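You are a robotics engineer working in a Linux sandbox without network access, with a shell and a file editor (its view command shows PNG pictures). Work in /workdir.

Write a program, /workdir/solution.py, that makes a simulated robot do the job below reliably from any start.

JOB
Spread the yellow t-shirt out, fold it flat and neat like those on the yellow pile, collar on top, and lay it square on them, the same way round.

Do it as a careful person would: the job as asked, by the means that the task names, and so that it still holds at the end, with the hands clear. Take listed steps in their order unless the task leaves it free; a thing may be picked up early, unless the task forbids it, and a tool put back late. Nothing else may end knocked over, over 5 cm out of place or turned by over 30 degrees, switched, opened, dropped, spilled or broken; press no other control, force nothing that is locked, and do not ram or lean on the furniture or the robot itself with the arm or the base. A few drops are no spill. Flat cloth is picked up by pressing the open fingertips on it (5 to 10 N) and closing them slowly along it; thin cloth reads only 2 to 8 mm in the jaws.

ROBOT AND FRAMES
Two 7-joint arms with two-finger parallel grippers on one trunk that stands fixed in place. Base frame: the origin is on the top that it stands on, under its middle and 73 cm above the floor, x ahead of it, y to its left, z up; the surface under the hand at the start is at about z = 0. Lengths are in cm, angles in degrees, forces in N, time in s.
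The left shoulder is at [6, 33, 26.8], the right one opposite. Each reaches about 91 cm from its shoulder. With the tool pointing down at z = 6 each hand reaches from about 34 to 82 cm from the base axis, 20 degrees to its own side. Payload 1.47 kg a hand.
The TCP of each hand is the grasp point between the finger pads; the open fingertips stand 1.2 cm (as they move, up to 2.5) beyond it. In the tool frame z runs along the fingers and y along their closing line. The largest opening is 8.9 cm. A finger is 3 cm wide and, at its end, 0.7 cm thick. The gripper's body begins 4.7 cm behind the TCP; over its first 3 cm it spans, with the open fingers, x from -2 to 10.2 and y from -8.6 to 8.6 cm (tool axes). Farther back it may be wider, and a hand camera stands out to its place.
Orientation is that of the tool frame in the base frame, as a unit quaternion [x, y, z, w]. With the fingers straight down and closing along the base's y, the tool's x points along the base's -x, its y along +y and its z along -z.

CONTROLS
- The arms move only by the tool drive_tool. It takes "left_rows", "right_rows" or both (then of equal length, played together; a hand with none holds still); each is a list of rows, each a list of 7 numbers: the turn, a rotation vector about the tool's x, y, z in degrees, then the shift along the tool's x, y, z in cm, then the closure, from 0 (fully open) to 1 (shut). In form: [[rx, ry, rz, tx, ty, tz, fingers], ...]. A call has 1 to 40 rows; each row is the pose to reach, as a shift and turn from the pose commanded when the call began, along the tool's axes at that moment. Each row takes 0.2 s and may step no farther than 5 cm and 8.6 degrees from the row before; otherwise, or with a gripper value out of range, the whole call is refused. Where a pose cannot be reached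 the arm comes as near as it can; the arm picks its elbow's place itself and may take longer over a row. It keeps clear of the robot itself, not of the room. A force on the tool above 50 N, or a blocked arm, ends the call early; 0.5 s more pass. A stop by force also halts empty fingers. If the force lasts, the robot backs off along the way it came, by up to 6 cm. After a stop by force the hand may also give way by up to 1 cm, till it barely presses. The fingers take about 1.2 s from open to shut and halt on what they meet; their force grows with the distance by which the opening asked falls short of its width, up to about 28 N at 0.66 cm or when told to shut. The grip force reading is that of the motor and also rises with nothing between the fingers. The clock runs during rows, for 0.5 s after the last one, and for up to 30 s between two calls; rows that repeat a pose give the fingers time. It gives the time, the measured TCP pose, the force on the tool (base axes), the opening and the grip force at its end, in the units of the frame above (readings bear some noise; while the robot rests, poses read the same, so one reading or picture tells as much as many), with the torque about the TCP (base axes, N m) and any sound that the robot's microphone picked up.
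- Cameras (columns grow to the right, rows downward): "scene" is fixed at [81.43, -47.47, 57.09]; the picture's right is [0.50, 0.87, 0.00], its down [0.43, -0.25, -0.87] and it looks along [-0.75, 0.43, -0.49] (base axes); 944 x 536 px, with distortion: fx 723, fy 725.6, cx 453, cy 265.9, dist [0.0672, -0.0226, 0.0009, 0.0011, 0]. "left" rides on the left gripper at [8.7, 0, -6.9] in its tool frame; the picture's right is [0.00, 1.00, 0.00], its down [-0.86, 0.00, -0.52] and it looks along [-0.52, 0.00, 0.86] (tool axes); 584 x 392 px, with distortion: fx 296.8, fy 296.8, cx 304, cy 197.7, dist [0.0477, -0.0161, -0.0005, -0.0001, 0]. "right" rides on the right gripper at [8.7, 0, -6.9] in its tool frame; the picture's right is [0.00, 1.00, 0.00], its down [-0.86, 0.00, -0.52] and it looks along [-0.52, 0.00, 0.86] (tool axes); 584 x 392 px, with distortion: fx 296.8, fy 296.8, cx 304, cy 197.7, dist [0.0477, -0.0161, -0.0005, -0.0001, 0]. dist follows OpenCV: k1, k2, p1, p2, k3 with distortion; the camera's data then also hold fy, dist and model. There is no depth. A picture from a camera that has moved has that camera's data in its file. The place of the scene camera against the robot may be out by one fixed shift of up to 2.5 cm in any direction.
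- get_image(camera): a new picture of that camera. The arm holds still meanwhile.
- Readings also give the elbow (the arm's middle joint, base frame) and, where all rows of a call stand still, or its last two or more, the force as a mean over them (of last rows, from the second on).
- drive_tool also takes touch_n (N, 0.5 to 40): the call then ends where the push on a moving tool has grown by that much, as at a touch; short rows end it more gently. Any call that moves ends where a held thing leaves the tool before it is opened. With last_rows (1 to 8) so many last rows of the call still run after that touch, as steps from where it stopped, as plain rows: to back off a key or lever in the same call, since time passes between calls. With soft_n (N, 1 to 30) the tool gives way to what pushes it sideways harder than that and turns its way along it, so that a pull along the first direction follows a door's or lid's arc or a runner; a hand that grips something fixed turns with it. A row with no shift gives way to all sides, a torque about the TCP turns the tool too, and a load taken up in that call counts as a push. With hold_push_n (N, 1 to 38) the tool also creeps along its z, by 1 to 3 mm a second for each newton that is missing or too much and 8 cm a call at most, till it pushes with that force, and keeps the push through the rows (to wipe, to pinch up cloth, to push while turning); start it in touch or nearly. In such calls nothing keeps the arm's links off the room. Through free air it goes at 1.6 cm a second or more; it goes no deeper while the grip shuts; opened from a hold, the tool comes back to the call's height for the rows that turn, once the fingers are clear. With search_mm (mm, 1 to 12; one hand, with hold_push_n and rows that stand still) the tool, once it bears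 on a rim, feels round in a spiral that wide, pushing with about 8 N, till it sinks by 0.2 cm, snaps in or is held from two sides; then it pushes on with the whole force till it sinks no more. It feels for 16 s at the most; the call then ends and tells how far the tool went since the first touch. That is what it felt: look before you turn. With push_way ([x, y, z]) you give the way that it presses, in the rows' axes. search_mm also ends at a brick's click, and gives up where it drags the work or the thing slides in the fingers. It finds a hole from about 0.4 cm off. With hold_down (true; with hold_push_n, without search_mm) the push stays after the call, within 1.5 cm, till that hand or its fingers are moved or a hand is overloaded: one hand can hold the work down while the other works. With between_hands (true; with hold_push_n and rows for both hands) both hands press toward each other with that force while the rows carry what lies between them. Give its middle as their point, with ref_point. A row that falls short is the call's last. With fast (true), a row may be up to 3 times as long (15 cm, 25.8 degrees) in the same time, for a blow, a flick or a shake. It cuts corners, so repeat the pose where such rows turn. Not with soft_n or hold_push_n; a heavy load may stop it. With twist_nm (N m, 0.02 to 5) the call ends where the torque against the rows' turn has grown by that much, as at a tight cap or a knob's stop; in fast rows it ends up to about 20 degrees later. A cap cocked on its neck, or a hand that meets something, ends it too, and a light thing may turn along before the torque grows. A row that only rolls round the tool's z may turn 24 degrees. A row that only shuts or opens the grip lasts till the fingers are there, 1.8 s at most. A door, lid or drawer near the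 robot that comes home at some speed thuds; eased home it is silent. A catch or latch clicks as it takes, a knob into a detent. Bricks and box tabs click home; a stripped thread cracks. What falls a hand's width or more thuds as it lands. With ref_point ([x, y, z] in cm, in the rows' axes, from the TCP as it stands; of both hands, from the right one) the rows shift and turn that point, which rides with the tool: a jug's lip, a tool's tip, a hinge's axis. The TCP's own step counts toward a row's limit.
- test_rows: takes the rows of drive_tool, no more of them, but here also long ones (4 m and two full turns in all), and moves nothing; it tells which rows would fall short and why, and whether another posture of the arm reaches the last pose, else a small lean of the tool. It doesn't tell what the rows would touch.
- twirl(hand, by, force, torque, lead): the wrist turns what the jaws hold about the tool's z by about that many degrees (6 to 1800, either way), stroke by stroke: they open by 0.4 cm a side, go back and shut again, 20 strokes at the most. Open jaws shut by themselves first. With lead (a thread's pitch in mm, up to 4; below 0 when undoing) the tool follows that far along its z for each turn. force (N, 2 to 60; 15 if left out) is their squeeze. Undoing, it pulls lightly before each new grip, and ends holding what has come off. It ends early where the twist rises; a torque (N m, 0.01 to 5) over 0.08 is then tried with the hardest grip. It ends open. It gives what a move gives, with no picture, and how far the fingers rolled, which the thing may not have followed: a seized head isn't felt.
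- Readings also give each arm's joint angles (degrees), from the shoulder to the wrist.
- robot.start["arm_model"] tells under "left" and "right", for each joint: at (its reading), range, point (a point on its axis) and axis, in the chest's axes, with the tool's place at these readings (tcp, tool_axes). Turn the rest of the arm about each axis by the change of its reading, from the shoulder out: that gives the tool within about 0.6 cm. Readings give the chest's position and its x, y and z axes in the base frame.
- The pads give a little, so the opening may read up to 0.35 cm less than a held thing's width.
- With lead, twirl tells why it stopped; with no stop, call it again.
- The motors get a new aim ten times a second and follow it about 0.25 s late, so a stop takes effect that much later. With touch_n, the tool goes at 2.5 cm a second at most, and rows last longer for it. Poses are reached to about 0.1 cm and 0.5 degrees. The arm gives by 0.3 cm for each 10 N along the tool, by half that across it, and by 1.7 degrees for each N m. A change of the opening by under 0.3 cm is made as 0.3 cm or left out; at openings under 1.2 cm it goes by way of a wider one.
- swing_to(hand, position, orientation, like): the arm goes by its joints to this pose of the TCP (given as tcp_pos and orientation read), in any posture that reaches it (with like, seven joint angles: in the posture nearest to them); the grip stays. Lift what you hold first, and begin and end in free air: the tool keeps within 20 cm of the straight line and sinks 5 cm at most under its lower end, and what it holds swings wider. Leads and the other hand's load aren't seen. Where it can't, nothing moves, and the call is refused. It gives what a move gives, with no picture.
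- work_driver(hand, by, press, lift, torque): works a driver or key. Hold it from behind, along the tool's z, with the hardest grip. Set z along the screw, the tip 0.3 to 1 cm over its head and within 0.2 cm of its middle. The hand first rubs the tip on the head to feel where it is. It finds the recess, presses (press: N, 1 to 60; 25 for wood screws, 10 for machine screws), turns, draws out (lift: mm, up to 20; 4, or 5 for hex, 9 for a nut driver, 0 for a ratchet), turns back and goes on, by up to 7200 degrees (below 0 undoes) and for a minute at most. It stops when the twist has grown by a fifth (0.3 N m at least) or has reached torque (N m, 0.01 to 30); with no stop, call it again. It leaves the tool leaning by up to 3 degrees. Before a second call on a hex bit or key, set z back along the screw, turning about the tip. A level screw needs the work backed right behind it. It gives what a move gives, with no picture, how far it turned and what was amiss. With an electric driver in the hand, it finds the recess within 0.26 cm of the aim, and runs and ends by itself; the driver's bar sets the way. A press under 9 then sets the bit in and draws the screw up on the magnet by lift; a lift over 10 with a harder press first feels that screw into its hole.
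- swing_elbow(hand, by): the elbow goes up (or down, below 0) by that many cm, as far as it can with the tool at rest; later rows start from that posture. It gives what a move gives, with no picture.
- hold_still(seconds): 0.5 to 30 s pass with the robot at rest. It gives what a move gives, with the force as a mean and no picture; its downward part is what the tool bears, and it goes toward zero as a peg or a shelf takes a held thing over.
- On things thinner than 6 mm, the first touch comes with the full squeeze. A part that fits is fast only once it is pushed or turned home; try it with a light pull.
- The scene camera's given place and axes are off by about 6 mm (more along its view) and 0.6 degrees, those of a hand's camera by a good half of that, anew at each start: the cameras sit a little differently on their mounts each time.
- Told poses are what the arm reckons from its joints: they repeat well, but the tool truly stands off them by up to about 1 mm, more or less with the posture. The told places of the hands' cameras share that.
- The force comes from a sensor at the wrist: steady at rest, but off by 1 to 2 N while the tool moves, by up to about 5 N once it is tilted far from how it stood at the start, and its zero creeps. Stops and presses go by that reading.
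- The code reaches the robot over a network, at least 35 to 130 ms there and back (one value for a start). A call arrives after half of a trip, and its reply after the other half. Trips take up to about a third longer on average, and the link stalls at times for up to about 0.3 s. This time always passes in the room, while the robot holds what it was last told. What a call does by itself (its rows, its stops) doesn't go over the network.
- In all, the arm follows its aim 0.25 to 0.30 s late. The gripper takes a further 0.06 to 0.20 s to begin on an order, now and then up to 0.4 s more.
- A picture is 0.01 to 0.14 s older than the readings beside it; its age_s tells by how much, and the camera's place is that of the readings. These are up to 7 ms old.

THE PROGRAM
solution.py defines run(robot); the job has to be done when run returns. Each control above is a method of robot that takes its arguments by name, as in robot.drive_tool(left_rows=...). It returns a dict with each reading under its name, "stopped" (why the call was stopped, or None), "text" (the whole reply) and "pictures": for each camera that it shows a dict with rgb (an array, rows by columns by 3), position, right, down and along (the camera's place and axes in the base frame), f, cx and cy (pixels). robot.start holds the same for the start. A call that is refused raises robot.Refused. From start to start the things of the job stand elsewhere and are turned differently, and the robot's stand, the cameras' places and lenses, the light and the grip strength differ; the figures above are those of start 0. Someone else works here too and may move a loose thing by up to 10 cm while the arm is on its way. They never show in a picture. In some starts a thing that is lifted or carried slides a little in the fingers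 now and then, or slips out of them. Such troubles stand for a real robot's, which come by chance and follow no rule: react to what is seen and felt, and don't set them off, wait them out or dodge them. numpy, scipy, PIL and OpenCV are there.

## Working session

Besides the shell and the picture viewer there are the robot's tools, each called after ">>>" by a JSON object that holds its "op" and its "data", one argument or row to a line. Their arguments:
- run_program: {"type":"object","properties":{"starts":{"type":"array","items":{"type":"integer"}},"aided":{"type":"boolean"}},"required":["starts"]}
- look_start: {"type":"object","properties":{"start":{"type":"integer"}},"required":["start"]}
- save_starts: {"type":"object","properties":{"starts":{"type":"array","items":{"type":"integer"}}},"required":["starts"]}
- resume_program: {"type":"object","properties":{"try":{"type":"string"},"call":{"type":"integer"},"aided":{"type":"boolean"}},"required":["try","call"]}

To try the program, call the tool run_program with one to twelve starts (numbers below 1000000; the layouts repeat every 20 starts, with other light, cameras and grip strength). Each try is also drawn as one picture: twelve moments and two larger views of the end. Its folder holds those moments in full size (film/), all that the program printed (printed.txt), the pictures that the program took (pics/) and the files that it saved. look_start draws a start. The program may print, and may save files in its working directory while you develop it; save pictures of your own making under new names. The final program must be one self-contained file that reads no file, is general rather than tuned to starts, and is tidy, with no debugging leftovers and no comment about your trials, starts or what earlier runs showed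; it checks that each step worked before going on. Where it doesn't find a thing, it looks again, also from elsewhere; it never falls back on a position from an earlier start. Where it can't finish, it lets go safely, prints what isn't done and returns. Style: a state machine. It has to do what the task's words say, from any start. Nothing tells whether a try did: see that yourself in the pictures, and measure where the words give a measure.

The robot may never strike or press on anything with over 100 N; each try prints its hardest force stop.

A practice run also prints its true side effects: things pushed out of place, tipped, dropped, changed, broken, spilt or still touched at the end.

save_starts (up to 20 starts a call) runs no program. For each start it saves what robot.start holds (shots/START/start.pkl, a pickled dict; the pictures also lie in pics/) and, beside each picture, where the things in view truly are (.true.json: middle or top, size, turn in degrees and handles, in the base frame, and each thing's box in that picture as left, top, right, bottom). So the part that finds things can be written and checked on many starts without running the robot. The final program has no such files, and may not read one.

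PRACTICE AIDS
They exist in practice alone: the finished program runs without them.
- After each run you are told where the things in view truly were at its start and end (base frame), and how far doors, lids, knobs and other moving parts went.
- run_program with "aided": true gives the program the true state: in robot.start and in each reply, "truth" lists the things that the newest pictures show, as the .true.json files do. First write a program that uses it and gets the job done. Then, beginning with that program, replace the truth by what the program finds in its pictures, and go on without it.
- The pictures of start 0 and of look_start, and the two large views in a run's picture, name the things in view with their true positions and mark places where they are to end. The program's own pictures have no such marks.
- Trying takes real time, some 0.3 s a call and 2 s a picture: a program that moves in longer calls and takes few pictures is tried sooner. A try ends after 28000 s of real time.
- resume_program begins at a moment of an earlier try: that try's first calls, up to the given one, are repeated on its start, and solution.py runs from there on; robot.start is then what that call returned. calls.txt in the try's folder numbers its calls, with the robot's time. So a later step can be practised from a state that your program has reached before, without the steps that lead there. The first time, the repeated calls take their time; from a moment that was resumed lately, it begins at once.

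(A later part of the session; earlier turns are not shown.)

```bash
cd /workdir; cat src/d_move.py src/e_table.py
```

```text
# ---------------------------------------------------------------- moving

def pose(xy, z, yaw, width, lean=(0.0, 0.0)):
    """TCP place, heading of the camera side, the way the fingers tip (degrees) and the opening."""
    return np.array([xy[0], xy[1], z, yaw, lean[0], lean[1], width], float)


def tip_pose(xy, z, yaw, width, lean=(0.0, 0.0)):
    """The pose that puts the middle between the fingertips at a place."""
    p = pose(xy, z, yaw, width, lean)
    p[:3] -= attitude(p).apply([0, 0, tip_depth(width)])
    return p


def changed(old, xy=None, z=None, width=None):
    new = np.array(old, float)
    for index, value in ((slice(0, 2), xy), (2, z), (6, width)):
        if value is not None:
            new[index] = value
    return new


def attitude(p):
    return (Rotation.from_rotvec([p[5], -p[4], 0.0], degrees=True)
            * Rotation.from_euler("xz", [180.0, p[3]], degrees=True))


class Chain:
    """An arm's joints: where they put its links, and the posture for a pose."""

    LINK_RADII = (6.5, 6.5, 6.0, 5.0, 5.0, 4.5)
    HAND_BALLS = np.array([[8, 0, -7, 4.5], [0, 5, -5.5, 3.5], [0, -5, -5.5, 3.5], [0, 0, 0, 3.0]])

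    def __init__(self, model, chest):
        self.rest, self.axis, self.limits, self.tool = (np.array(model[key], float) for key in ("at", "axis", "range", "tool_axes"))
        self.points = np.vstack([model["point"], model["tcp"]]) + chest
        self.points[4] -= self.axis[4] * (self.axis[4] @ (self.points[4] - self.points[3]))
        self.shoulder = self.points[1]
        self.sign = np.sign(self.axis[0, 2])

    def place(self, joints):
        """The points of the joints and the TCP, and the tool's axes as rows."""
        points, tool = self.points.copy(), self.tool
        spins = Rotation.from_rotvec(self.axis * (joints - self.rest)[:, None], degrees=True).as_matrix()
        for k in range(6, -1, -1):
            points[k + 1:] = points[k] + (points[k + 1:] - points[k]) @ spins[k].T
            tool = tool @ spins[k].T
        return points, tool

    def balls(self, joints):
        """Balls, as rows of x, y, z and radius, that cover the arm."""
        points, tool = self.place(joints)
        ends = [*points[1:7], points[7] - 5 * tool[2]]
        links = [np.c_[np.linspace(a, b, 7), np.full(7, r)] for a, b, r in zip(ends, ends[1:], self.LINK_RADII)]
        return np.vstack([*links, np.c_[points[7] + self.HAND_BALLS[:, :3] @ tool, self.HAND_BALLS[:, 3]]])

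    def posture(self, goal):
        """Joint angles that reach a pose with the elbow up and a little outward."""
        wanted = attitude(goal).as_matrix().T

        def error(joints):
            points, tool = self.place(joints)
            return np.r_[points[7] - goal[:3], 15 * (tool - wanted).ravel(), (joints[2] - 12) / 30]

        azimuth = heading(goal[:2] - self.shoulder[:2])
        low, high = self.limits.T + [[4], [-4]]
        guess = np.clip([self.sign * azimuth, 0, 12, 110, 0, 70, self.sign * (azimuth - goal[3])], low, high)
        return optimize.least_squares(error, guess, bounds=(low, high), x_scale=30, max_nfev=25).x


class Arms:
    """Both arms, moved through poses in the base frame."""

    def __init__(self, robot):
        self.robot = robot
        self.state = robot.start
        self.chain = {h: Chain(robot.start["arm_model"][h], robot.start["chest position"]) for h in HANDS}
        self.shoulder = {h: self.chain[h].shoulder[:2] for h in HANDS}
        self.asked_width = {h: FULL_WIDTH if self.width(h) > 1.5 else 0.0 for h in HANDS}

    def joints(self, hand):
        return np.array(self.state[hand + "_joint angles"], float)

    def width(self, hand):
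        return self.state[hand + "_grip_width"]

    def force(self, hand):
        return np.array(self.state[hand + "_ft_force"], float)

    def azimuth(self, hand, xy):
        return heading(np.asarray(xy)[:2] - self.shoulder[hand])

    def radius(self, hand, xy):
        return float(np.linalg.norm(np.asarray(xy)[:2] - self.shoulder[hand]))

    def now(self, hand):
        place = self.state[hand + "_tcp_pos"]
        axes = Rotation.from_quat(self.state[hand + "_orientation"])
        along = axes.apply([0, 0, 1])
        lean = unit(along[:2]) * np.degrees(np.arccos(np.clip(-along[2], -1, 1)))
        upright = Rotation.from_rotvec([-lean[1], lean[0], 0.0], degrees=True) * axes
        twist = -self.chain[hand].sign * self.joints(hand)[6]
        yaw = near_angle(heading(upright.apply([1, 0, 0])), self.azimuth(hand, place) + twist)
        return pose(place, place[2], yaw, self.asked_width[hand], lean)

    def wrist_span(self, hand, p):
        """How far a pose puts the wrist from the shoulder."""
        along = attitude(p).apply([0, 0, 1])
        offset = p[:3] - 24.7 * along - self.chain[hand].shoulder
        return float(np.hypot(np.linalg.norm(np.cross(offset, along)) - 7.6, offset @ along))

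    def reach(self, hand, xy, z, yaw, width=0.0, lean=(0.0, 0.0)):
        """Puts the fingertips at a place, with them tipped outward or inward as far as the arm asks for."""
        outward = direction(self.azimuth(hand, xy)) * (1 if self.radius(hand, xy) > 40 else -1)
        for extra in range(0, 80, 2):
            p = tip_pose(xy, z, yaw, width, lean + extra * outward)
            if 15.0 < self.wrist_span(hand, p) < 62.5:
                break
        return p

    def overlook(self, hand, xy, height, yaw=0.0):
        """The pose that puts the hand's camera that high over a place, looking straight down."""
        ahead = direction(yaw)
        return pose(np.asarray(xy) - 3.9 * ahead, height - 10.4, yaw, FULL_WIDTH, 31.0 * ahead)

    def gap(self, postures):
        """The room between the two arms at these joint angles."""
        a, b = (self.chain[h].balls(postures[h]) for h in HANDS)
        return float((np.linalg.norm(a[:, None, :3] - b[:, :3], axis=-1) - a[:, 3:] - b[:, 3]).min())

    def gap_at(self, poses):
        return self.gap({h: self.chain[h].posture(p) for h, p in poses.items()})

    def order(self, goals):
        """Groups of hands to move one after the other, so that the arms keep best clear of each other."""
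        ways = {h: [self.joints(h)] + [self.chain[h].posture(p) if h in goals else self.joints(h)
                                       for p in np.linspace(self.now(h), goals.get(h, self.now(h)), 5)[1:]] for h in HANDS}
        gaps = np.array([[self.gap({"left": a, "right": b}) for b in ways["right"]] for a in ways["left"]])
        plans = [(min(gaps.diagonal()) + 3, [HANDS]), (min(*gaps[:, 0], *gaps[-1]), [["left"], ["right"]]),
                 (min(*gaps[0], *gaps[:, -1]), [["right"], ["left"]])]
        return max(plans, key=lambda plan: min(plan[0], 12))[1]

    def ease(self, hand):
        """Brings an arm into its easiest posture for the pose that it has."""
        now = self.now(hand)
        posture = self.chain[hand].posture(now)
        if (np.abs(posture - self.joints(hand))[[2, 4]].max() > 20
                and self.gap({hand: posture, OTHER[hand]: self.joints(OTHER[hand])}) > 3):
            try:
                self.state = self.robot.swing_to(hand=hand, position=now[:3].tolist(),
                                                 orientation=attitude(now).as_quat().tolist(), like=posture.tolist())
            except self.robot.Refused:
                pass

    def move(self, paths, step=4.8, turn=8.2, **options):
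        """Drives the hands together through their lists of poses; a number in a list is a pause in rows."""
        paths = {h: path if isinstance(path, list) else [path] for h, path in paths.items()}
        at = {h: self.now(h) for h in paths}
        rows = {h: [] for h in paths}
        for index in range(max(map(len, paths.values()))):
            count, goal = 1, {}
            for h, path in paths.items():
                entry = path[index] if index < len(path) else 1
                goal[h] = at[h] if np.isscalar(entry) else entry
                change = goal[h] - at[h]
                count = max(count, entry if np.isscalar(entry) else 1,
                            int(np.ceil(np.linalg.norm(change[:3]) / step)),
                            int(np.ceil(self._turn_between(at[h], goal[h]) / turn)))
            for h in paths:
                rows[h] += [at[h] + (goal[h] - at[h]) * (k + 1) / count for k in range(count)]
            at = goal
        return self.play(rows, **options)

    @staticmethod
    def _turn_between(a, b):
        steps = [attitude(a + (b - a) * u) for u in np.linspace(0, 1, 7)]
        return 6 * max(np.degrees((p.inv() * q).magnitude()) for p, q in zip(steps, steps[1:]))

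    def play(self, rows, **options):
        total = len(next(iter(rows.values())))
        for first in range(0, total, 40):
            call = {}
            for h, poses in rows.items():
                start = self.now(h)
                back = attitude(start).inv()
                call[h + "_rows"] = [[*(back * attitude(p)).as_rotvec(degrees=True).tolist(),
                                      *back.apply(p[:3] - start[:3]).tolist(),
                                      float(np.clip(1 - p[6] / FULL_WIDTH, 0, 1))]
                                     for p in poses[first:first + 40]]
            self.state = self.robot.drive_tool(**call, **options)
            for h, poses in rows.items():
                self.asked_width[h] = poses[first:first + 40][-1][6]
            if self.state["stopped"]:
                return False
        return all(np.linalg.norm(self.now(h)[:3] - poses[-1][:3]) < 2.5 for h, poses in rows.items())

    def view(self, hand):
        return View(self.robot.get_image(camera=hand)["pictures"][hand], self.width(hand))


# ---------------------------------------------------------------- the table

class Table:
    """What lies on the table, as seen from above by the hands' cameras."""

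    def __init__(self, robot_feet):
        self.feet = np.any([np.linalg.norm(GRID - foot, axis=-1) < 7.5 for foot in robot_feet], axis=0)
        self.things = np.zeros(GRID.shape[:2], bool)
        self.top = self.pile = self.shirt = self.map = None
        self.failed_looks = 0

    def see(self, views):
        """Finds the pile, the loose t-shirt and the other things anew."""
        self.failed_looks += 1
        self.map = Map(views, 0.5)
        if self.top is None:
            self._find_top(Map(views, 0.0).bare)
        solid = self.map.solid & grow(self.top, -0.5) & ~self.feet
        self._find_pile(solid, Map(views, PILE_TOP))
        parts = blobs(ndimage.binary_fill_holes(solid) & ~grow(self.things, 0.5), 2.0)
        shirt = max(parts, key=lambda part: area(part & self.map.yellow), default=None)
        self.shirt = shirt if shirt is not None and area(shirt & self.map.yellow) > 60 else None
        if self.shirt is not None:
            self.failed_looks = 0
            self.things = grow(grow(solid & (self.things | ~grow(shirt, 1.5)) & ~shirt, -0.5), 0.5)
            for part in blobs(grow(grow(self.map.pale & self.top, -1.25), 1.25), 10.0):
                if area(part) < 60 and not (part & grow(shirt, 1.0)).any():
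                    self.things |= part
        on_pile = grow(paint(self.pile.at(PACKET)), 1.0)
        self.room_to_pile = -depth_inside(on_pile)
        self.room_to_things = -depth_inside(self.things & ~grow(on_pile, 4.0))
        self.room_to_feet = -depth_inside(self.feet)

    def _find_top(self, bare):
        parts = blobs(grow(bare, -0.75), 1000.0)
        if not parts:
            raise Trouble("the table is not in view")
        self.top = paint(cv2.convexHull(outline(grow(parts[0], 0.75)).astype(np.float32))[:, 0])
        self.room_to_edge = depth_inside(self.top)
        self.far_edge = float(GRID[..., 0][self.top & (np.abs(GRID[..., 1]) < 5)].max())

    def _find_pile(self, solid, raised):
        """Takes the pile's pose wherever it stands free; while cloth touches it, the last pose holds."""
        parts = [part for part in blobs(solid, 250.0)
                 if area(part) < 600 and area(part & self.map.yellow) > 0.4 * area(part)
                 and (self.pile is None or np.linalg.norm(GRID[part].mean(0) - self.pile.origin) < 13)]
        fits = [(self.fit_packet(raised, part), part) for part in parts]
        fits = [(fit, part) for fit, part in fits if fit and fit.share > 0.55]
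        if fits:
            self.pile, part = max(fits, key=lambda pair: pair[0].share)
            self.things |= part
        elif self.pile is None:
            raise Trouble("the yellow pile is not in view")

    def room(self, xy, pile_margin=0.0, edge_margin=0.0):
        """The distance of places from whatever is in the way."""
        return np.min([sample(self.room_to_things, xy), sample(self.room_to_feet, xy) + 2.0,
                       sample(self.room_to_pile, xy) - pile_margin, sample(self.room_to_edge, xy) - edge_margin], axis=0)

    def can_pinch(self, xy):
        return ((sample(self.room_to_edge, xy) > 2.5) & (sample(self.room_to_pile, xy) > 2.5)
                & (sample(self.room_to_things, xy) > 2.5))

    def best_place(self, worth, angles):
        """The frame on the table that is worth most; worth(at, angle) rates all places at once."""
        places = GRID[::4, ::4][self.top[::4, ::4]]
        best = []
        for angle in angles:
            axes = Frame((0, 0), angle).axes
            values = worth(lambda ab: places[:, None] + np.atleast_2d(ab) @ axes, angle)
            best.append((values.max(), *places[np.argmax(values)], angle))
        _, x, y, angle = max(best)
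        return Frame((x, y), angle)

    def cloth_near(self, seen, place, without=False):
        """The silhouette of the yellow cloth that lies nearest to a place."""
        cloth = grow(grow(seen.solid & grow(self.top, -1.2) & ~(self.feet | without), 0.75), -0.75)
        parts = [part for part in blobs(grow(grow(ndimage.binary_fill_holes(cloth), -0.5), 0.5), 60.0)
                 if area(part & seen.yellow) > 0.4 * area(part)]
        return min(parts, key=lambda part: np.linalg.norm(GRID[part] - place, axis=1).min(), default=None)

    def fit_packet(self, seen, region):
        """The pose of the folded shirt that lies in a region with its print up; the print lies toward the fold."""
        mask = self.cloth_near(seen, GRID[region].mean(0), ~grow(region, 3.0))
        rainbow = None if mask is None else seen.print_on(mask)
        if rainbow is None:
            return None
        return Fit(mask, PACKET, heading(GRID[mask].mean(0) - rainbow.mean(0)) + np.arange(-40, 41, 4))
```

```bash
cd /workdir; cat src/f_cloth.py
```

```text
# ---------------------------------------------------------------- handling cloth

QUICK = dict(step=11.0, turn=21.0, fast=True)
HOVER = 15.0
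TIP_WIDTH = 4.0
GAP = 0.4


class Hands(Arms):
    """The arms' ways with cloth."""

    def go(self, paths, **options):
        if not self.move(paths, **options):
            raise Trouble("a move was cut short: " + str(self.state["stopped"] or "out of reach"))

    def follow(self, stations, **options):
        """Takes both hands through a list of stations: poses for both, or pauses in rows."""
        self.go({h: [s if np.isscalar(s) else s[h] for s in stations] for h in HANDS}, **options)

    def travel(self, goals):
        """Lifts the empty hands and takes them to poses in free air, each arm in its easiest posture."""
        low = {h: self.raised(h) for h in goals if self.now(h)[2] < HOVER - 4}
        if low:
            self.move(low)
        groups = [{h: goals[h] for h in group if h in goals} for group in self.order(goals)]
        if not all([self.move(group, **QUICK) for group in groups if group]):
            for hand in goals:
                self.ease(hand)
                self.move({hand: goals[hand]})
            self.go(goals)
        for hand in goals:
            self.ease(hand)

    def survey_pose(self, hand, shift=(0, 0)):
        return self.overlook(hand, np.add((35, 24) if hand == "left" else (31, -8), shift), 66 - shift[0])

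    def waiting_pose(self, hand):
        return self.reach(hand, (36, 52 * SIDE[hand]), 36, 20 * SIDE[hand], FULL_WIDTH)

    def raised(self, hand, z=HOVER):
        now = self.now(hand)
        return changed(now, z=max(z, now[2]))

    def pair(self, frame, a, half_span, z, lean=0.0, width=0.0):
        """The hands back to back on either side of a frame's axis, the fingers tipped against it."""
        return {h: self.reach(h, frame.at([a, half_span * SIDE[h]]), z, frame.angle + 90 * SIDE[h], width,
                              -lean * frame.axes[0]) for h in HANDS}

    def sideways(self, hand):
        """The yaw along the base's y that is nearest to the hand's own."""
        return 90.0 if self.now(hand)[3] > 0 else -90.0

    def camera_side(self, hand, stations):
        """The half turns to add to the headings at these (place, heading) stations, to spare the wrist."""
        def strain(offset):
            twists = [angle + offset - self.azimuth(hand, xy) for xy, angle in stations]
            return max(10 * (abs(t) - 140) for t in twists + [140]) + np.mean(np.abs(np.subtract(twists, 55 * SIDE[hand])))
        return min((-360, -180, 0, 180, 360), key=strain)

    def holds(self, hand):
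        return self.asked_width[hand] == 0 and self.width(hand) > 0.08

    def check_hold(self, hands=HANDS):
        for hand in hands:
            if not self.holds(hand):
                raise Trouble(f"the {hand} hand holds no cloth")

    def press(self, down, force=7.5):
        """Sets the fingertips down at these poses, with about that force."""
        self.go({h: changed(p, z=p[2] + 3.5) for h, p in down.items()})
        rest = {h: self.force(h)[2] for h in down}
        self.go({h: [changed(p, z=p[2] + 1.2), p, 1] for h, p in down.items()})
        for _ in range(3):
            error = {h: self.force(h)[2] - rest[h] - force for h in down}
            if max(map(abs, error.values())) < 4.0:
                break
            self.go({h: [changed(self.now(h), z=self.now(h)[2] + np.clip(e / 25, -0.35, 0.6)), 1]
                     for h, e in error.items()})

    def shut(self, sweeps):
        """Shuts the hands while each moves by its sweep."""
        now = {h: self.now(h) for h in sweeps}
        shares = (0.25, 0.5, 0.7, 1.0) if np.any(list(sweeps.values())) else ()
        if shares:
            self.go({h: [changed(p, xy=p[:2] + u * sweeps[h], width=max(p[6] * (1 - u), 1.3)) for u in shares]
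                     for h, p in now.items()})
        self.go({h: changed(self.now(h), width=0.0) for h in sweeps})

    def _pinch(self, down, inward, sweep=0.0, least=0.08):
        """Pinches at these poses; a hand that catches too little tries again farther in. Returns how far."""
        self.travel({h: self.reach(h, p[:2], HOVER - 2, p[3], p[6], p[4:6]) for h, p in down.items()})
        deeper = {h: 0.0 for h in down}
        for attempt in range(3):
            empty = [h for h in down if attempt == 0 or self.width(h) < least]
            if not empty:
                break
            if attempt:
                self.go({h: changed(self.now(h), width=down[h][6]) for h in empty})
                self.go({h: [changed(self.now(h), z=down[h][2] + 4), changed(down[h], z=down[h][2] + 4)] for h in empty})
                deeper.update({h: 0.8 * attempt for h in empty})
            self.press({h: changed(down[h], xy=down[h][:2] + deeper[h] * inward[h]) for h in empty})
            self.shut({h: sweep * inward[h] for h in empty})
        self.check_hold(down)
        return deeper

    def pinch_pose(self, hand, xy, z, yaw, width, lean=(0.0, 0.0)):
        """Both fingertips on the table; at the end of the arm's reach the hand tips about its closing line."""
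        away = direction(yaw) * np.sign(direction(yaw) @ (xy - self.shoulder[hand]))
        for extra in range(0, 15, 2):
            p = tip_pose(xy, z + 1.5 * np.sin(np.radians(extra)), yaw, width, lean + extra * away)
            if self.wrist_span(hand, p) < 63.5:
                break
        return p

    def pinch_tips(self, tips):
        """Pinches across a tip of the cloth, given for each hand as (place, outward heading, yaw)."""
        self._pinch({h: self.pinch_pose(h, xy, 0.05, yaw, TIP_WIDTH) for h, (xy, _, yaw) in tips.items()},
                    {h: -direction(out) for h, (_, out, _) in tips.items()})

    def pinch_edges(self, edges, layers, width, **options):
        """Gathers an edge of the cloth, given for each hand as (place, outward heading, yaw), between the pads.

        The outer finger stands on the table and the inner one on the cloth. Returns the length gathered.
        """
        tilt = 1.5 + 1.2 * layers
        z = (width / 2 + 0.7) * np.sin(np.radians(tilt)) - 0.1 - 0.03 * layers
        down = {h: self.pinch_pose(h, xy + (GAP - width / 2) * direction(out), z, yaw, width, -tilt * direction(out))
                for h, (xy, out, yaw) in edges.items()}
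        deeper = self._pinch(down, {h: -direction(out) for h, (_, out, _) in edges.items()}, **options)
        return {h: width - GAP + deeper[h] for h in edges}

    def pinch_top(self, hand, xy, z):
        """Pinches whatever cloth lies uppermost at a place, no lower than a height."""
        above = self.reach(hand, xy, z + 10, self.azimuth(hand, xy) + 55 * SIDE[hand], 6.0)
        self.travel({hand: above})
        self.move({hand: changed(above, z=above[2] - 10)}, step=0.5, touch_n=6.0)
        self.shut({hand: np.zeros(2)})
        self.check_hold([hand])

    def tip(self, hand):
        now = self.now(hand)
        return now[:3] + attitude(now).apply([0, 0, tip_depth(now[6])])

    def span(self):
        return float(np.linalg.norm(self.tip("left") - self.tip("right")))

    def stretch(self, most):
        """Draws the hands apart till the cloth is taut, and returns the span that leaves it just slack."""
        if most - self.span() < 1.0:
            return most
        left, right = self.now("left"), self.now("right")
        shift = unit(left[:2] - right[:2]) * (most - self.span()) / 2
        free = self.move({"left": changed(left, xy=left[:2] + shift), "right": changed(right, xy=right[:2] - shift)},
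                         step=0.4, touch_n=3.5)
        self.check_hold()
        return self.span() - (0.0 if free else 0.8)

    def let_go(self, hands):
        opened = {h: changed(self.now(h), width=TIP_WIDTH) for h in hands}
        self.go(opened)
        self.go({h: changed(p, z=max(p[2] + 6, HOVER)) for h, p in opened.items()})

    def brush_off(self, way, z, length=4.5):
        """Opens both hands and brushes the edge that they held outward along a heading, at a height."""
        tips, yaws = {h: self.tip(h) for h in HANDS}, {h: self.now(h)[3] for h in HANDS}
        self.go({h: changed(self.now(h), z=self.now(h)[2] + 0.3, width=3.0) for h in HANDS})
        self.follow([{h: self.reach(h, tips[h][:2] + along * direction(way), height, yaws[h], 3.0) for h in HANDS}
                     for along, height in ((0.5, z + 0.2), (length, z), (length + 0.7, z + 2.5))], step=2.0)
        self.go({h: self.reach(h, tips[h][:2] + length * direction(way), max(HOVER - 2, z + 8), yaws[h], 3.0) for h in HANDS})

    def fold(self, edges, targets, way, layers, width, height, lean):
        """Takes an edge of the cloth over, along a heading, so that it comes to lie at the targets."""
        along = direction(way)
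        yaws = {h: near_angle(way + 90, 90 * SIDE[h], 180) for h in HANDS}
        if np.linalg.norm(edges["left"] - edges["right"]) > 26:
            yaws = {h: yaw + self.camera_side(h, [(edges[h], yaw), (targets[h], yaw)]) for h, yaw in yaws.items()}
        bite = self.pinch_edges({h: (edges[h], way + 180, yaws[h]) for h in HANDS}, layers, width)
        starts = {h: self.tip(h)[:2] for h in HANDS}
        shifts = {h: targets[h] - bite[h] * along - starts[h] for h in HANDS}
        self.follow([{h: self.reach(h, starts[h] + shifts[h] * (1 - np.cos(np.pi * u)) / 2,
                                    0.36 * np.linalg.norm(shifts[h]) * np.sin(np.pi * u) + (height + 0.6) * u,
                                    yaws[h], 0.0, -along * lean * max(0, 2 * u - 1)) for h in HANDS}
                     for u in np.linspace(0, 1, 11)[1:]] + [1], step=3.2)
        self.check_hold()
        self.brush_off(way, height)

    def drag(self, paths, z, step):
        """Slides cloth with the shut fingertips, along each hand's list of (place, yaw)."""
        self.travel({h: self.reach(h, path[0][0], HOVER - 2, path[0][1]) for h, path in paths.items()})
        poses = {h: [self.reach(h, xy, z, yaw) for xy, yaw in path] for h, path in paths.items()}
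        self.go({h: [changed(p[0], z=p[0][2] + 1.0), p[0]] for h, p in poses.items()})
        self.move({h: [2, *p[1:], 1] for h, p in poses.items()}, step=step, hold_push_n=3.0)
        self.go({h: self.raised(h) for h in paths})
```

```bash
cd /workdir; head -c 29000 src/g_job.py
```

```text
# ---------------------------------------------------------------- the job

TIME_LIMIT = 1400.0
TIME_TO_START_OVER = 600.0
NEAREST, FARTHEST = 21.5, 71.0
TIP_INSET = 2.2
EDGE_WIDTH = 3.4
EDGE_BITE = EDGE_WIDTH - GAP
HEM_GRIP = HEM + [1.9, 0.0]
SLEEVE_GRIP = SLEEVE - [0.5, 0.4]
EDGE_LENGTH = 32.5
SLEEVE_RISE = 5.0
HALF_SPAN = 7.0


class Job:
    """The state machine: each state is a method that returns the next one."""

    def __init__(self, robot):
        self.robot = robot
        self.hands = Hands(robot)
        self.table = Table([*self.hands.shoulder.values(), (0, 0)])
        self.shape = self.holder = self.held_edge = None
        self.released = []
        self.trails = self.tip_lays = self.lays = self.turns = self.setbacks = 0
        self.undone = "the t-shirt is not spread out"

    def run(self):
        state = self.inspect_spread
        while state is not None and self.setbacks < 12 and self.time_left() > 0:
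            try:
                state = state()
            except (Trouble, self.robot.Refused) as trouble:
                print("Setback:", trouble)
                self.setbacks += 1
                state = self.recover
        if state is not None:
            self.give_up()
        print("Done: the folded t-shirt lies on the pile." if self.undone is None else "Not done: " + self.undone + ".")

    def time_left(self):
        return TIME_LIMIT - self.hands.state["clock"]

    def survey(self):
        """Pictures of the table from above; after a look that showed too little, from another place."""
        shift = [(0, 0), (6, 4), (4, -5)][self.table.failed_looks % 3]
        self.hands.travel({h: self.hands.survey_pose(h, shift) for h in HANDS})
        return [self.hands.view(h) for h in HANDS]

    def look(self):
        views = self.survey()
        self.table.see(views)
        return views

    def within_reach(self, hand, xy):
        radius = np.linalg.norm(xy - self.hands.shoulder[hand], axis=-1)
        return (radius > NEAREST) & (radius < FARTHEST)

    # ------------------------------------------------------------ spreading

    def inspect_spread(self):
        self.undone = "the t-shirt is not spread out"
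        self.look()
        table = self.table
        if table.shirt is None:
            return self.inspect_spread if table.failed_looks % 3 else self.clear_pile
        openness = area(table.shirt) / SHIRT_AREA
        if openness < 0.72:
            return self.take_tips if openness > 0.35 else self.draw_out
        self.shape = Fit(table.shirt, SHIRT)
        if table.map.print_on(table.shirt) is not None or not self.lies_foldable():
            return self.take_edge
        least_open, most_flaw = (0.93, 1.0) if self.lays < 3 else (0.9, 1.5) if self.lays < 5 else (0.86, 2.5)
        if openness < least_open or max(self.flaw(side) for side in (1, -1)) > most_flaw:
            return self.take_edge
        return self.fold_sides

    def draw_out(self):
        """Takes the t-shirt by its sharpest tip."""
        hands, table = self.hands, self.table
        self.trails = 0
        for hand in HANDS:
            for tip, _ in tips_of(table.shirt):
                if self.within_reach(hand, tip) and table.can_pinch(tip):
                    hands.travel({OTHER[hand]: hands.waiting_pose(OTHER[hand])})
                    self.pinch_tip(hand, table.shirt, tip)
                    return self.trail_out
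        return self.take_middle

    def take_middle(self):
        """Takes the t-shirt where it is thickest, when none of its tips can be had."""
        hands, shirt = self.hands, self.table.shirt
        place = GRID[shirt][np.argmax(depth_inside(shirt)[shirt])]
        self.holder = min(HANDS, key=lambda h: abs(hands.radius(h, place) - 45))
        hands.travel({OTHER[self.holder]: hands.waiting_pose(OTHER[self.holder])})
        hands.pinch_top(self.holder, place, -0.3)
        return self.trail_out

    def clear_pile(self):
        """Takes up a t-shirt that lies amiss on the pile."""
        hands, pile = self.hands, self.table.pile
        self.trails = 0
        self.holder = "left" if self.within_reach("left", pile.origin) else "right"
        hands.travel({OTHER[self.holder]: hands.waiting_pose(OTHER[self.holder])})
        hands.pinch_top(self.holder, pile.origin, PILE_TOP)
        return self.trail_out

    def pinch_tip(self, hand, mask, tip):
        out = near_angle(pointing(mask, tip), 90 * SIDE[hand])
        spot = tip - TIP_INSET * direction(out)
        yaw = out + self.hands.camera_side(hand, [(spot, out), ((30, 20 * SIDE[hand]), 90 * SIDE[hand])])
        self.hands.pinch_tips({hand: (spot, out, yaw)})
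        self.holder = hand

    def trail_out(self):
        """Trails the cloth over the table and takes its tail with the other hand, till two far corners are held."""
        hands, hand = self.hands, self.holder
        self.tip_lays = self.lays = 0
        end = self.trail(hand)
        mask, tail = self.find_tail(OTHER[hand], end)
        self.trails += 1
        long = np.linalg.norm(tail - end) > (37 if self.trails < 2 else 27)
        if not long:
            hands.let_go([hand])
            hands.travel({hand: hands.waiting_pose(hand)})
            if self.trails > 3:
                raise Trouble("the t-shirt does not trail out")
        self.pinch_tip(OTHER[hand], mask, tail)
        return self.lay_diagonal if long else self.trail_out

    def trail(self, hand):
        """Lifts the cloth clear of the table and lays it down behind the hand, toward that hand's side."""
        hands, table, side = self.hands, self.table, SIDE[hand]
        x = table.far_edge - 13
        ys = side * np.arange(0, 38)
        free = np.cumprod(sample(table.room_to_things, np.c_[np.full(len(ys), x), ys]) > 9)
        end = np.array([x, ys[np.argmax(free * np.abs(ys))]])
        start = (min(x - 3, 50), np.clip(end[1] - 52 * side, -17, 17))
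        yaw = hands.sideways(hand)
        high = hands.raised(hand, 36 if sample(table.room_to_pile, hands.tip(hand)[:2]) < 2 else HOVER)
        hands.go({hand: [high, hands.reach(hand, start, 54, yaw - 60 * side), 2, hands.reach(hand, end, 8, yaw - 10 * side)]})
        hands.check_hold([hand])
        return end

    def find_tail(self, hand, end):
        hands, table, side = self.hands, self.table, SIDE[hand]
        hands.travel({hand: hands.overlook(hand, end + [-17, 44 * side], 48)})
        seen = Map([hands.view(hand)], 0.5)
        mask = table.cloth_near(seen, end + [-4, 25 * side], table.room_to_pile < 1.5)
        if mask is None or not (mask & seen.yellow).any():
            raise Trouble("the trailed t-shirt is not in view")
        rim = outline(mask & grow(seen.yellow, 1.0))
        worth = np.linalg.norm(rim - end, axis=1) * self.within_reach(hand, rim) * table.can_pinch(rim)
        if not worth.any():
            raise Trouble("the tail of the t-shirt is out of reach")
        return mask, rim[np.argmax(worth)]

    def lay_diagonal(self):
        """Stretches the two held corners apart and lays what hangs between them down, with its free corners in front."""
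        hands, table = self.hands, self.table
        yaws = {h: hands.sideways(h) for h in HANDS}

        def line(frame, span, z):
            return {h: hands.reach(h, frame.at([0, SIDE[h] * span / 2]), z, yaws[h] + frame.angle) for h in HANDS}

        middle = (hands.now("left")[1] + hands.now("right")[1]) / 2
        hands.follow([{h: hands.raised(h, 10) for h in HANDS},
                      line(Frame((table.far_edge - 36, np.clip(middle, -8, 4)), 0), hands.span() - 2, 42), 1])
        span = hands.stretch(54)
        box = cover_points(mirrored([[7, 0], [7, span / 2 + 3], [-12, span / 2 + 1], [-29, 10], [-29, 0]]))
        goal = table.best_place(lambda at, angle: np.minimum(table.room(at(box), -3, 0).min(1), 3) - 0.02 * abs(angle)
                                + 0.02 * at([0, 0])[:, 0, 0] - 0.03 * np.abs(at([0, 0])[:, 0, 1] + 5), range(-10, 11, 5))
        start = Frame((max(goal.origin[0] - 40, 25), np.clip(goal.origin[1], -6, 3)), 0)
        hands.follow([line(start, span, 33), 1, line(goal, span, 3.2)])
        hands.check_hold()
        self.released = [hands.tip(h)[:2] for h in HANDS]
        hands.let_go(HANDS)
        return self.inspect_spread

    def take_tips(self):
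        """Takes two tips that lie as far apart as the corners of a side; tips that were just held are second choice."""
        hands, table = self.hands, self.table
        place = self.work_place()
        goals = self.side_goals(Frame(place.origin + [1, 2], place.angle))
        tips = [(xy, bluntness + 0.3 * any(np.linalg.norm(xy - held) < 7 for held in self.released))
                for xy, bluntness in tips_of(table.shirt) if bluntness < 0.41 and table.can_pinch(xy)]
        pairs = [(abs(np.linalg.norm(a - b) - EDGE_LENGTH) + 12 * (cost_a + cost_b) + abs(a[0] - b[0]) / 10, a, b)
                 for a, cost_a in tips for b, cost_b in tips
                 if abs(np.linalg.norm(a - b) - EDGE_LENGTH) < 7 and a[1] > b[1] - 5]
        for _, left, right in sorted(pairs, key=lambda pair: pair[0]) if self.tip_lays < 2 else []:
            line = heading(goals["left"] - goals["right"])
            turn = line - near_angle(heading(left - right), 90)
            finals = {"left": line, "right": line - 180}
            outs = {h: near_angle(pointing(table.shirt, xy), finals[h] - turn) for h, xy in zip(HANDS, (left, right))}
            spots = {h: xy - TIP_INSET * direction(outs[h]) for h, xy in zip(HANDS, (left, right))}
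            offsets = self.wrists(spots, outs, goals, finals)
            if offsets:
                self.tip_lays += 1
                hands.pinch_tips({h: (spots[h], outs[h], outs[h] + offsets[h]) for h in HANDS})
                self.held_edge = goals, {h: finals[h] + offsets[h] for h in HANDS}, 30.5
                return self.lay_out
        return self.draw_out

    def wrists(self, spots, yaws, goals, final_yaws):
        """The half turns to add to each hand's yaw to take two spots to their goals; None if they cannot be taken."""
        hands = self.hands
        if not all(self.within_reach(h, spots[h]) for h in HANDS):
            return None
        offsets = {h: hands.camera_side(h, [(spots[h], yaws[h]), (goals[h], final_yaws[h])]) for h in HANDS}
        gap = hands.gap_at({h: tip_pose(spots[h], 0, yaws[h] + offsets[h], TIP_WIDTH) for h in HANDS})
        return offsets if gap > 1.0 else None

    def work_place(self):
        """Where the t-shirt is folded: collar to the left, in free room, with all four corners within reach."""
        table, rim, shoulder = self.table, cover_points(SHIRT), self.hands.shoulder

        def worth(at, angle):
            near_hem = np.linalg.norm(at(HEM_GRIP - [0, 1.3])[:, 0] - shoulder["right"], axis=-1)
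            far_sleeve = np.linalg.norm(at((SLEEVE_GRIP - [0, 1.3]) * [1, -1])[:, 0] - shoulder["left"], axis=-1)
            margins = [table.room(at(rim), -1.5, 0.5).min(1), near_hem - NEAREST, FARTHEST - 1 - far_sleeve,
                       at(SLEEVE)[:, 0, 0] - 9]
            return np.minimum(np.min(margins, axis=0), 4.0) - 0.03 * abs(angle - 95) - 0.02 * at([0, 0])[:, 0, 0]
        return table.best_place(worth, range(83, 116, 4))

    @staticmethod
    def side_goals(place):
        return {"left": place.at(SLEEVE_GRIP - [0, EDGE_BITE]), "right": place.at(HEM_GRIP - [0, EDGE_BITE])}

    def side_grips(self, side):
        """The places on the edge, at the sleeve and at the hem, where a side of the spread t-shirt is taken."""
        shape, flip = self.shape, np.array([1, side])
        sleeve = shape.local(shape.corner(SLEEVE * flip, 82 * side)) + [-0.5, -5 * side]
        hem = shape.local(shape.corner(HEM * flip, 135 * side)) + [1.9, -5 * side]
        grips = {}
        for hand, inside in (("left", sleeve), ("right", hem)):
            edge = shape.edge(shape.at(inside), shape.angle + 90 * side)
            overhang = np.clip(1.2 - sample(self.table.room_to_edge, edge), 0.0, 1.0)
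            grips[hand] = edge - 2.0 * overhang * side * shape.axes[1]
        return grips

    def hem_grips(self):
        shape = self.shape
        edges = [shape.edge(shape.at(shape.local(shape.corner(HEM * [1, side], 135 * side)) + [5, -1.9 * side]),
                            shape.angle + 180) for side in (1, -1)]
        return [dict(zip(HANDS, edges)), dict(zip(HANDS, edges[::-1]))]

    def can_take(self, grips, out):
        spots = {h: xy - 1.3 * direction(out) for h, xy in grips.items()}
        return (abs(near_angle(heading(grips["left"] - grips["right"]) - 90, 0)) < 112
                and all(self.within_reach(h, xy) and sample(self.table.room_to_pile, xy) > 1.5
                        and sample(self.table.room_to_things, xy) > 2.0 for h, xy in spots.items()))

    def lies_foldable(self):
        return (abs(self.shape.angle - 95) < 30
                and all(self.can_take(self.side_grips(side), self.shape.angle + 90 * side) for side in (1, -1)))

    def flaw(self, side):
        """How much is amiss at a side's two corners; up to 1 they fold well."""
        shape, flip = self.shape, np.array([1, side])
        return max(np.linalg.norm(shape.corner(SLEEVE * flip, 82 * side) - shape.at(SLEEVE * flip)) / 5.0,
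                   np.linalg.norm(shape.corner(HEM * flip, 135 * side) - shape.at(HEM * flip)) / 3.5)

    def take_edge(self):
        """Takes the edge from which laying out anew brings the t-shirt nearest to lying face down, collar left."""
        hands, shape = self.hands, self.shape
        face_up = self.table.map.print_on(shape.mask) is not None
        place = self.work_place()
        goals = self.side_goals(place)
        choices = [((face_up == (side == 1)) + 1.8 * np.clip(self.flaw(side), 0.6, 2.0) + 3 * (face_up and side == 1),
                    self.side_grips(side), shape.angle + 90 * side, goals, place.angle + 90) for side in (1, -1)]
        across = Frame((goals["left"] + goals["right"]) / 2 + [0, 3], 15)
        choices += [(10.0, grips, shape.angle + 180, {h: across.at([0, 14.2 * SIDE[h]]) for h in HANDS}, 195.0)
                    for grips in self.hem_grips()]
        for _, grips, out, goals, final_out in sorted(choices, key=lambda choice: choice[0]) if self.lays < 8 else []:
            line = goals["left"] - goals["right"]
            turn = near_angle(heading(line), 90) - near_angle(heading(grips["left"] - grips["right"]), 90)
            final = near_angle(final_out, out + turn, 180) + 90
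            offsets = self.can_take(grips, out) and self.wrists(
                {h: grips[h] - 1.3 * direction(out) for h in HANDS}, dict.fromkeys(HANDS, out + 90), goals,
                dict.fromkeys(HANDS, final))
            if offsets:
                self.lays += 1
                hands.pinch_edges({h: (grips[h], out, out + 90 + offsets[h]) for h in HANDS}, 2, EDGE_WIDTH)
                self.held_edge = goals, {h: final + offsets[h] for h in HANDS}, float(np.linalg.norm(line))
                return self.lay_out
        return self.take_tips if self.lays < 8 else self.draw_out

    def lay_out(self):
        """Lets the t-shirt hang from the held edge and draws it onto the table, toward the robot."""
        hands = self.hands
        goals, yaws, most = self.held_edge
        line = Frame((goals["left"] + goals["right"]) / 2, heading(goals["left"] - goals["right"]) - 90)
        way = Frame(line.origin, line.angle - np.degrees(np.arctan(SLEEVE_RISE / most)))

        def edge(ahead, z, span):
            level = np.sqrt(span ** 2 - SLEEVE_RISE ** 2)
            return {h: hands.reach(h, way.at([ahead, SIDE[h] * level / 2]), z + SIDE[h] * SLEEVE_RISE / 2, yaws[h])
                    for h in HANDS}

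        hands.follow([{h: hands.raised(h, 9) for h in HANDS}, edge(28, 49, min(hands.span() - 0.5, most)), 1])
        hands.check_hold()
        span = hands.stretch(most)
        down = {h: hands.reach(h, line.at([0, SIDE[h] * span / 2]), 1.6, yaws[h]) for h in HANDS}
        hands.follow([edge(47, 45.5, span), 4, edge(8.5, 6.5, span), down], step=4.2)
        hands.check_hold()
        self.released = [hands.tip(h)[:2] for h in HANDS]
        hands.brush_off(line.angle + 165, 0.8, 3.5)
        return self.inspect_spread

    # ------------------------------------------------------------ folding

    def fold_sides(self):
        """Folds each side, with its sleeve, onto the back."""
        shape = self.shape
        self.undone = "the t-shirt is not folded"
        for side, height in ((-1, 0.9), (1, 1.1)):
            edges, targets = self.side_grips(side), {}
            for hand, nominal in (("left", SLEEVE_GRIP), ("right", HEM_GRIP)):
                a, b = shape.local(edges[hand])
                targets[hand] = shape.at([a, side * (2 * FOLD_LINE - (abs(b) + nominal[1]) / 2)])
            self.hands.fold(edges, targets, shape.angle - 90 * side, 2, EDGE_WIDTH, height, 12.0)
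        self.turns = 0
        return self.inspect_strip

    def inspect_strip(self):
        self.look()
        if self.table.shirt is None:
            raise Trouble("the t-shirt is not in view")
        self.shape = strip = Fit(self.table.shirt, STRIP, self.shape.angle + np.arange(-24, 25, 4))
        widths = strip.centre_between_sides([14, 4, -8, -18])
        if widths.min() < 15 or widths.max() > 21 or strip.excess(2.2) > 5 or strip.lack(3.0) > 10:
            print("Setback: the sides are not folded evenly")
            return self.draw_out
        if abs(near_angle(strip.angle - 175, 0)) < 22 and self.can_take(self.shoulder_grips(), strip.angle):
            return self.fold_in_half
        if self.turns >= 3:
            print("Setback: the t-shirt does not turn")
            return self.draw_out
        return self.turn_strip

    def strip_place(self):
        """Where the strip is folded in half: its collar toward the robot, in free room and within reach."""
        table, rim = self.table, cover_points(STRIP)

        def worth(at, angle):
            margins = [np.linalg.norm(at([19, -HALF_SPAN * SIDE[h]])[:, 0] - self.hands.shoulder[h], axis=-1) - NEAREST - 1
                       for h in HANDS] + [table.room(at(rim), 1, 0).min(1)]
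            return (np.minimum(np.min(margins, axis=0), 3) - 0.03 * abs(angle - 172)
                    - 0.1 * np.linalg.norm(at([0, 0])[:, 0] - [40, -5], axis=-1))
        return table.best_place(worth, range(164, 185, 4))

    def turn_strip(self):
        """Slides the strip round till its collar points at the robot."""
        hands, strip, goal = self.hands, self.shape, self.strip_place()
        turn = near_angle(goal.angle - strip.angle, 0)
        shares = np.linspace(0, 1, 5 + int(abs(turn) / 4))
        frames = [Frame(strip.origin + (goal.origin - strip.origin) * u, strip.angle + turn * u) for u in shares]
        paths = {}
        for hand, a in (("left", 14.0), ("right", -15.0)):
            site = [a, 6.5 * np.sign(strip.local(frames[1].at([a, 0]))[1])]
            path = [(frame.at(site), strip.angle + turn * u) for frame, u in zip(frames, shares)]
            offset = hands.camera_side(hand, [path[0], path[-1]])
            paths[hand] = [(xy, yaw + offset) for xy, yaw in path]
        hands.drag(paths, 0.45, 2.0)
        self.turns += 1
        self.shape = goal
        return self.inspect_strip

    def shoulder_grips(self):
        strip = self.shape
        return {h: strip.edge(strip.at([10, -HALF_SPAN * SIDE[h]]), strip.angle) for h in HANDS}

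    def fold_in_half(self):
        """Takes the shoulders over onto the hem."""
        strip = self.shape
        hem = np.median([strip.local(strip.edge(strip.at([-10, b]), strip.angle + 180))[0] for b in (-7, -5, 0, 5, 7)])
        targets = {h: strip.at([hem + 0.9, -HALF_SPAN * SIDE[h]]) for h in HANDS}
        self.hands.fold(self.shoulder_grips(), targets, strip.angle + 180, 4, 4.2, 1.4, 25.0)
        self.undone = "the folded t-shirt is not on the pile"
        return self.inspect_packet

    # ------------------------------------------------------------ stacking

    def inspect_packet(self):
        views = self.look()
        table = self.table
        if table.shirt is None:
            raise Trouble("the t-shirt is not in view")
        self.shape = packet = table.fit_packet(Map(views, 1.2), table.shirt)
        if packet is not None:
            packet.centre_between_sides([-7, -2, 3, 6])
        if packet is None or packet.excess(2.0) > 4 or packet.lack(2.5) > 5:
            print("Setback: the t-shirt is not folded neatly")
            return self.draw_out
        return self.stack

    def stack(self):
        """Lifts the folded t-shirt by all layers of its collar end and lays it on the pile, fold first."""
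        hands, packet, pile = self.hands, self.shape, self.table.pile
        half = HALF_SPAN - 0.2
        edges = {h: packet.edge(packet.at([0, half * SIDE[h]]), packet.angle) for h in HANDS}
        bite = hands.pinch_edges({h: (edges[h] + 0.2 * packet.axes[0], packet.angle, packet.angle + 90 * SIDE[h])
                                  for h in HANDS}, 8, 4.5, sweep=1.5, least=0.4)
        held = np.mean([packet.local(edges[h])[0] - bite[h] for h in HANDS]) + 1.0
        hands.follow([hands.pair(packet, a, half, z, 10) for a, z in ((held, 6), (-3, 16), (-7, 25))], step=2.5)
        hands.check_hold()
        half = HALF_SPAN
        hands.follow([hands.pair(pile, -7, half, 26, 30), hands.pair(pile, -9, half, 24, 35), 3], step=2.5)
        hands.check_hold()
        hands.follow([hands.pair(pile, a, half, PILE_TOP + z, lean)
                      for a, z, lean in ((-9, 17.5, 35), (-1, 10.5, 35), (held, 2.6, 30))] + [1], step=1.6)
        hands.brush_off(pile.angle, PILE_TOP + 3.2)
        return self.inspect_pile

    def inspect_pile(self):
        table, pile, views = self.table, self.table.pile, self.survey()
        if table.cloth_near(Map(views, 0.5), pile.origin, (table.room_to_pile < 6) | (table.room_to_things < 2)) is not None:
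            raise Trouble("the t-shirt lies beside the pile")
        seen, footprint = Map(views, PILE_TOP + 1.5), paint(pile.at(PACKET))
        seen.solid &= grow(seen.yellow | footprint, 0.25)
        self.shape = top = table.fit_packet(seen, grow(footprint, 6.0))
        if top is not None:
            top.centre_between_sides([-7, -2, 3, 6])
            if (np.linalg.norm(top.origin - pile.origin) < 1.8 and abs(near_angle(top.angle - pile.angle, 0)) < 6
                    and area(top.mask & ~grow(footprint, 2.5)) < 1):
                self.undone = None
                return self.rest
        self.undone = "the t-shirt does not lie square on the pile"
        return self.clear_pile if self.time_left() > TIME_TO_START_OVER else self.rest

    def rest(self):
        self.hands.move({"right": self.hands.waiting_pose("right")}, **QUICK)

    # ------------------------------------------------------------ setbacks

    def put_down(self):
        """Opens the hands, but for one that alone bears the t-shirt aloft; returns that one.

        Cloth that hangs from both hands is first lowered onto the middle of the table.
        """
        hands = self.hands
        bearing = [h for h in HANDS if hands.holds(h) and hands.now(h)[2] > 12]
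        if len(bearing) == 2:
            shift = np.array([38, -8]) - (hands.tip("left") + hands.tip("right"))[:2] / 2
            hands.move({h: [hands.reach(h, hands.tip(h)[:2] + shift + [ahead, 0], z, hands.now(h)[3])
                            for ahead, z in ((8, max(hands.tip(h)[2], 25)), (0, 5))] for h in HANDS})
            bearing = []
        hands.move({h: changed(hands.now(h), width=FULL_WIDTH if bearing else TIP_WIDTH) for h in HANDS if h not in bearing})
        return bearing[0] if bearing else None

    def recover(self):
        hands = self.hands
        self.holder = self.put_down()
        if self.holder is None:
            return self.inspect_spread
        other = OTHER[self.holder]
        hands.move({other: hands.waiting_pose(other)}, step=2.0, touch_n=15.0)
        hands.travel({other: hands.waiting_pose(other)})
        self.trails = 0
        return self.trail_out

    def give_up(self):
        """Lays down what is still held and takes the hands clear."""
        hands = self.hands
        try:
            hand = self.put_down()
            if hand is not None:
                hands.move({OTHER[hand]: hands.waiting_pose(OTHER[hand])})
                hands.move({hand: [hands.reach(hand, (42, -8), z, hands.now(hand)[3]) for z in (50, 8)]})
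                hands.let_go([hand])
            hands.travel({h: hands.survey_pose(h) for h in HANDS})
        except (Trouble, self.robot.Refused) as trouble:
            print("Setback:", trouble)


def run(robot):
    Job(robot).run()
```

```bash
cd /workdir; tail -c +29001 src/g_job.py; echo -----; cat w/mk.sh; echo -----; cat w/x1.py; echo ----; cat w/v.py; echo ----; cat w/st.py w/sq.py w/rp.py
```

```text
-----
#!/bin/bash
cd /workdir; (cat src/[a-y]_*.py; echo -n "IDS="; cat w/ids.txt; cat w/dbg.py "$@") > solution.py; python3 -m py_compile solution.py; date
-----
_run=run
def _wrap(name):
    f=getattr(Job,name)
    def g(self):
        print(f'>> {name} t={self.hands.state["clock"]:.0f}')
        nxt=f(self); S=self.shape; T=self.table
        try:
            if name=='inspect_spread' and T.shirt is not None:
                print('== area',round(area(T.shirt)/SHIRT_AREA,2),'pile',T.pile.origin.round(1),round(T.pile.angle),end=' ')
                if area(T.shirt)>=.72*SHIRT_AREA: print('fit',S.origin.round(1),round(S.angle),'share',round(S.share,2),'up',T.map.print_on(T.shirt) is not None,'flaw',[round(float(self.flaw(s)),1) for s in (1,-1)],'foldable',self.lies_foldable(),end='')
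                else: print('tips',[(xy.round().tolist(),round(b,2)) for xy,b in tips_of(T.shirt)[:6]],end='')
                print('')
            if name in('inspect_strip','inspect_packet','inspect_pile') and S is not None:
                import copy; S=copy.copy(S)
                print('== fit',S.origin.round(1),round(S.angle),'share',round(S.share,2),'excess',[S.excess(m) for m in (1,1.5,2,2.5)],'lack',[S.lack(m) for m in (1.5,2.5,3)],'w',S.centre_between_sides([14,4,-8,-18] if name=='inspect_strip' else [-7,0,6]).round(1),'pile',T.pile.origin.round(1),round(T.pile.angle))
            if name=='lay_out': print('== goals',{h:v.round(1).tolist() for h,v in self.held_edge[0].items()})
        except Exception as e: print('dbg',repr(e))
        return nxt
    g.__name__=name; setattr(Job,name,g)
for _n in 'inspect_spread draw_out take_middle clear_pile trail_out lay_diagonal take_tips take_edge lay_out fold_sides inspect_strip turn_strip fold_in_half inspect_packet stack inspect_pile recover give_up'.split(): _wrap(_n)
def run(robot):
    import traceback
    robot=Spy(robot); sid=IDS.get(tuple(robot.start['right_tcp_pos']),-1); globals().update(VARS(sid)); print('start',sid,VARS(sid))
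    try: _run(robot)
    except Exception: print(traceback.format_exc())
----
def VARS(s): return dict(TIME_LIMIT=680)
_rest=Job.rest
def _pat(self):
    H=self.hands; pile=self.table.pile; print('>> pat')
    def side():
        H.travel({'left':H.waiting_pose('left')}); c=pile.origin+[6,-30]
        H.travel({'right':pose(c,14,90,FULL_WIDTH,(0,0))}); H.go({'right':pose(c+[0,8],16,90,FULL_WIDTH,(0,75))}); H.view('right'); H.go({'right':pose(c,20,90,FULL_WIDTH,(0,0))})
        H.travel({'right':H.waiting_pose('right')}); self.robot.get_image(camera='scene')
    try:
        side()
        for a,b in ((-8.5,6),(-8.5,0),(-8.5,-6),(0,-6),(6,-6),(6,6),(0,6)):
            p=H.reach('left',pile.at([a,b]),PILE_TOP+7,pile.angle+90,2.0)
            H.go({'left':p}); H.move({'left':[changed(p,z=p[2]-5.8)]},step=1.2,touch_n=5.0); H.go({'left':p}); self.robot.get_image(camera='scene')
        side(); self.survey(); _rest(self)
    except (Trouble,self.robot.Refused) as e: print('pat trouble',e)
Job.rest=_pat
----
import sys,re
# state summary: st.py RUN starts...
for s in sys.argv[2:]:
    print('--------',s); line=''
    for l in open(f'/workdir/runs/{sys.argv[1]}_start{s}/log.txt'):
        l=l.strip().replace(', ',',')
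        if l.startswith('>>'):
            n,t=l.split()[1],l.split('t=')[-1] if 't=' in l else ''
            if n.startswith('inspect') or n=='pat': print(line); line=''
            line+=f' {n.replace("inspect_","?")}@{t}'
        elif l.startswith('== goals') or not l or l.startswith('start'): pass
        elif l.startswith('=='): line+=' '+re.sub(r'pile \[.*?\] -?\d+','',l[2:])[:int(170)]
        elif l.startswith('#'):
            m=re.search(r'pic (right|scene).*top ([\d.]+)',l)
            if m and ('pat' in line or 'pile' in line or 'packet' in line or 'strip' in line): line+=f' T{m[2]}'
        else: line+=' !!'+l[:150]
    print(line)
from tools import *
import re
# survey pictures with true corners and the pinches that followed:  sq.py RUN COLS start[:i,j..] ...
run,cols=sys.argv[1],int(sys.argv[2]); ims=[]
x0,x1,y0,y1=[float(v) for v in os.environ.get('BOX','10,74,-44,30').split(',')]; K=8
P=lambda c:(int((y1-c[1])*K),int((x1-c[0])*K))
for a in sys.argv[3:]:
    s,_,sel=a.partition(':'); d=f'/workdir/runs/{run}_start{s}'; fs=sorted(glob.glob(d+'/pics/*_right.png'))[1:]; k=-1; mine=[]; got=set(); t=0; prev={}
    for l in open(d+'/log.txt'):
        if l.startswith('>>'):
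            t=l.split('t=')[-1].strip()
            if mine and not l.startswith('>> inspect') and 'st' not in got: got.add('st'); cv2.putText(mine[-1],l.split()[1],(5,25),0,.8,(255,255,255),2)
        if ' pic right' in l:
            k+=1; p=load(fs[k])
            if p['position'][2]>56:
                im=ortho(View(p),x0,x1,y0,y1,0.3,K,False); m=re.search(r'own (\[\[.*\]\]) neck (\[.*?\])',l)
                if m:
                    for i,c in enumerate(eval(m[1])+[eval(m[2])]):
                        q=P(c); cv2.circle(im,q,4,(0,0,255),-1); cv2.putText(im,'HhSsN'[i],(q[0]+4,q[1]-4),0,.8,(0,0,160),2)
                cv2.putText(im,f'{s}.{len(mine)} t{t}',(5,im.shape[0]-8),0,.8,(255,255,255),2); mine.append(im); got=set()
        for h,pos,w in re.findall(r'\|(.) (\[.*?\]) F.*? w([\d.]+)',l):
            if mine and float(w)<1.2 and eval(pos)[2]<4 and h not in got: got.add(h); cv2.drawMarker(mine[-1],P(eval(pos)),(0,120,0) if h=='l' else (160,0,160),cv2.MARKER_TILTED_CROSS,16,2)
    ims+=[mine[int(i)] for i in sel.split(',')] if sel else mine
cv2.imwrite('/workdir/w/m.png',mont(ims,cols,int(os.environ.get('W',400))))
from tools import *
import re,types
def surveys(run,s):
    """(state, left view, right view, truth line) for each survey of a run"""
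    d=f'/workdir/runs/{run}_start{s}'; fs={h:sorted(glob.glob(d+f'/pics/*_{h}.png'))[1:] for h in HANDS}; k={h:-1 for h in HANDS}; last={}; state=''; w={}
    for l in open(d+'/log.txt'):
        if l.startswith('>>'): state=l.split()[1]
        ws=re.findall(r' w([0-9.]+) q',l)
        if ws: w=dict(zip(HANDS,map(float,ws)))
        m=re.search(r' pic (left|right)',l)
        if m:
            h=m[1]; k[h]+=1; f=fs[h][k[h]]; p=load(f); last[h]=(p,f)
            if h=='right' and p['position'][2]>56 and 'left' in last: yield state,[View(last[x][0],w[x]) for x in HANDS],os.path.basename(f)[:3],l
def job_for(s):
    st=pickle.load(open(f'/workdir/shots/{int(s)%20}/start.pkl','rb')); return Job(types.SimpleNamespace(start=st))
```

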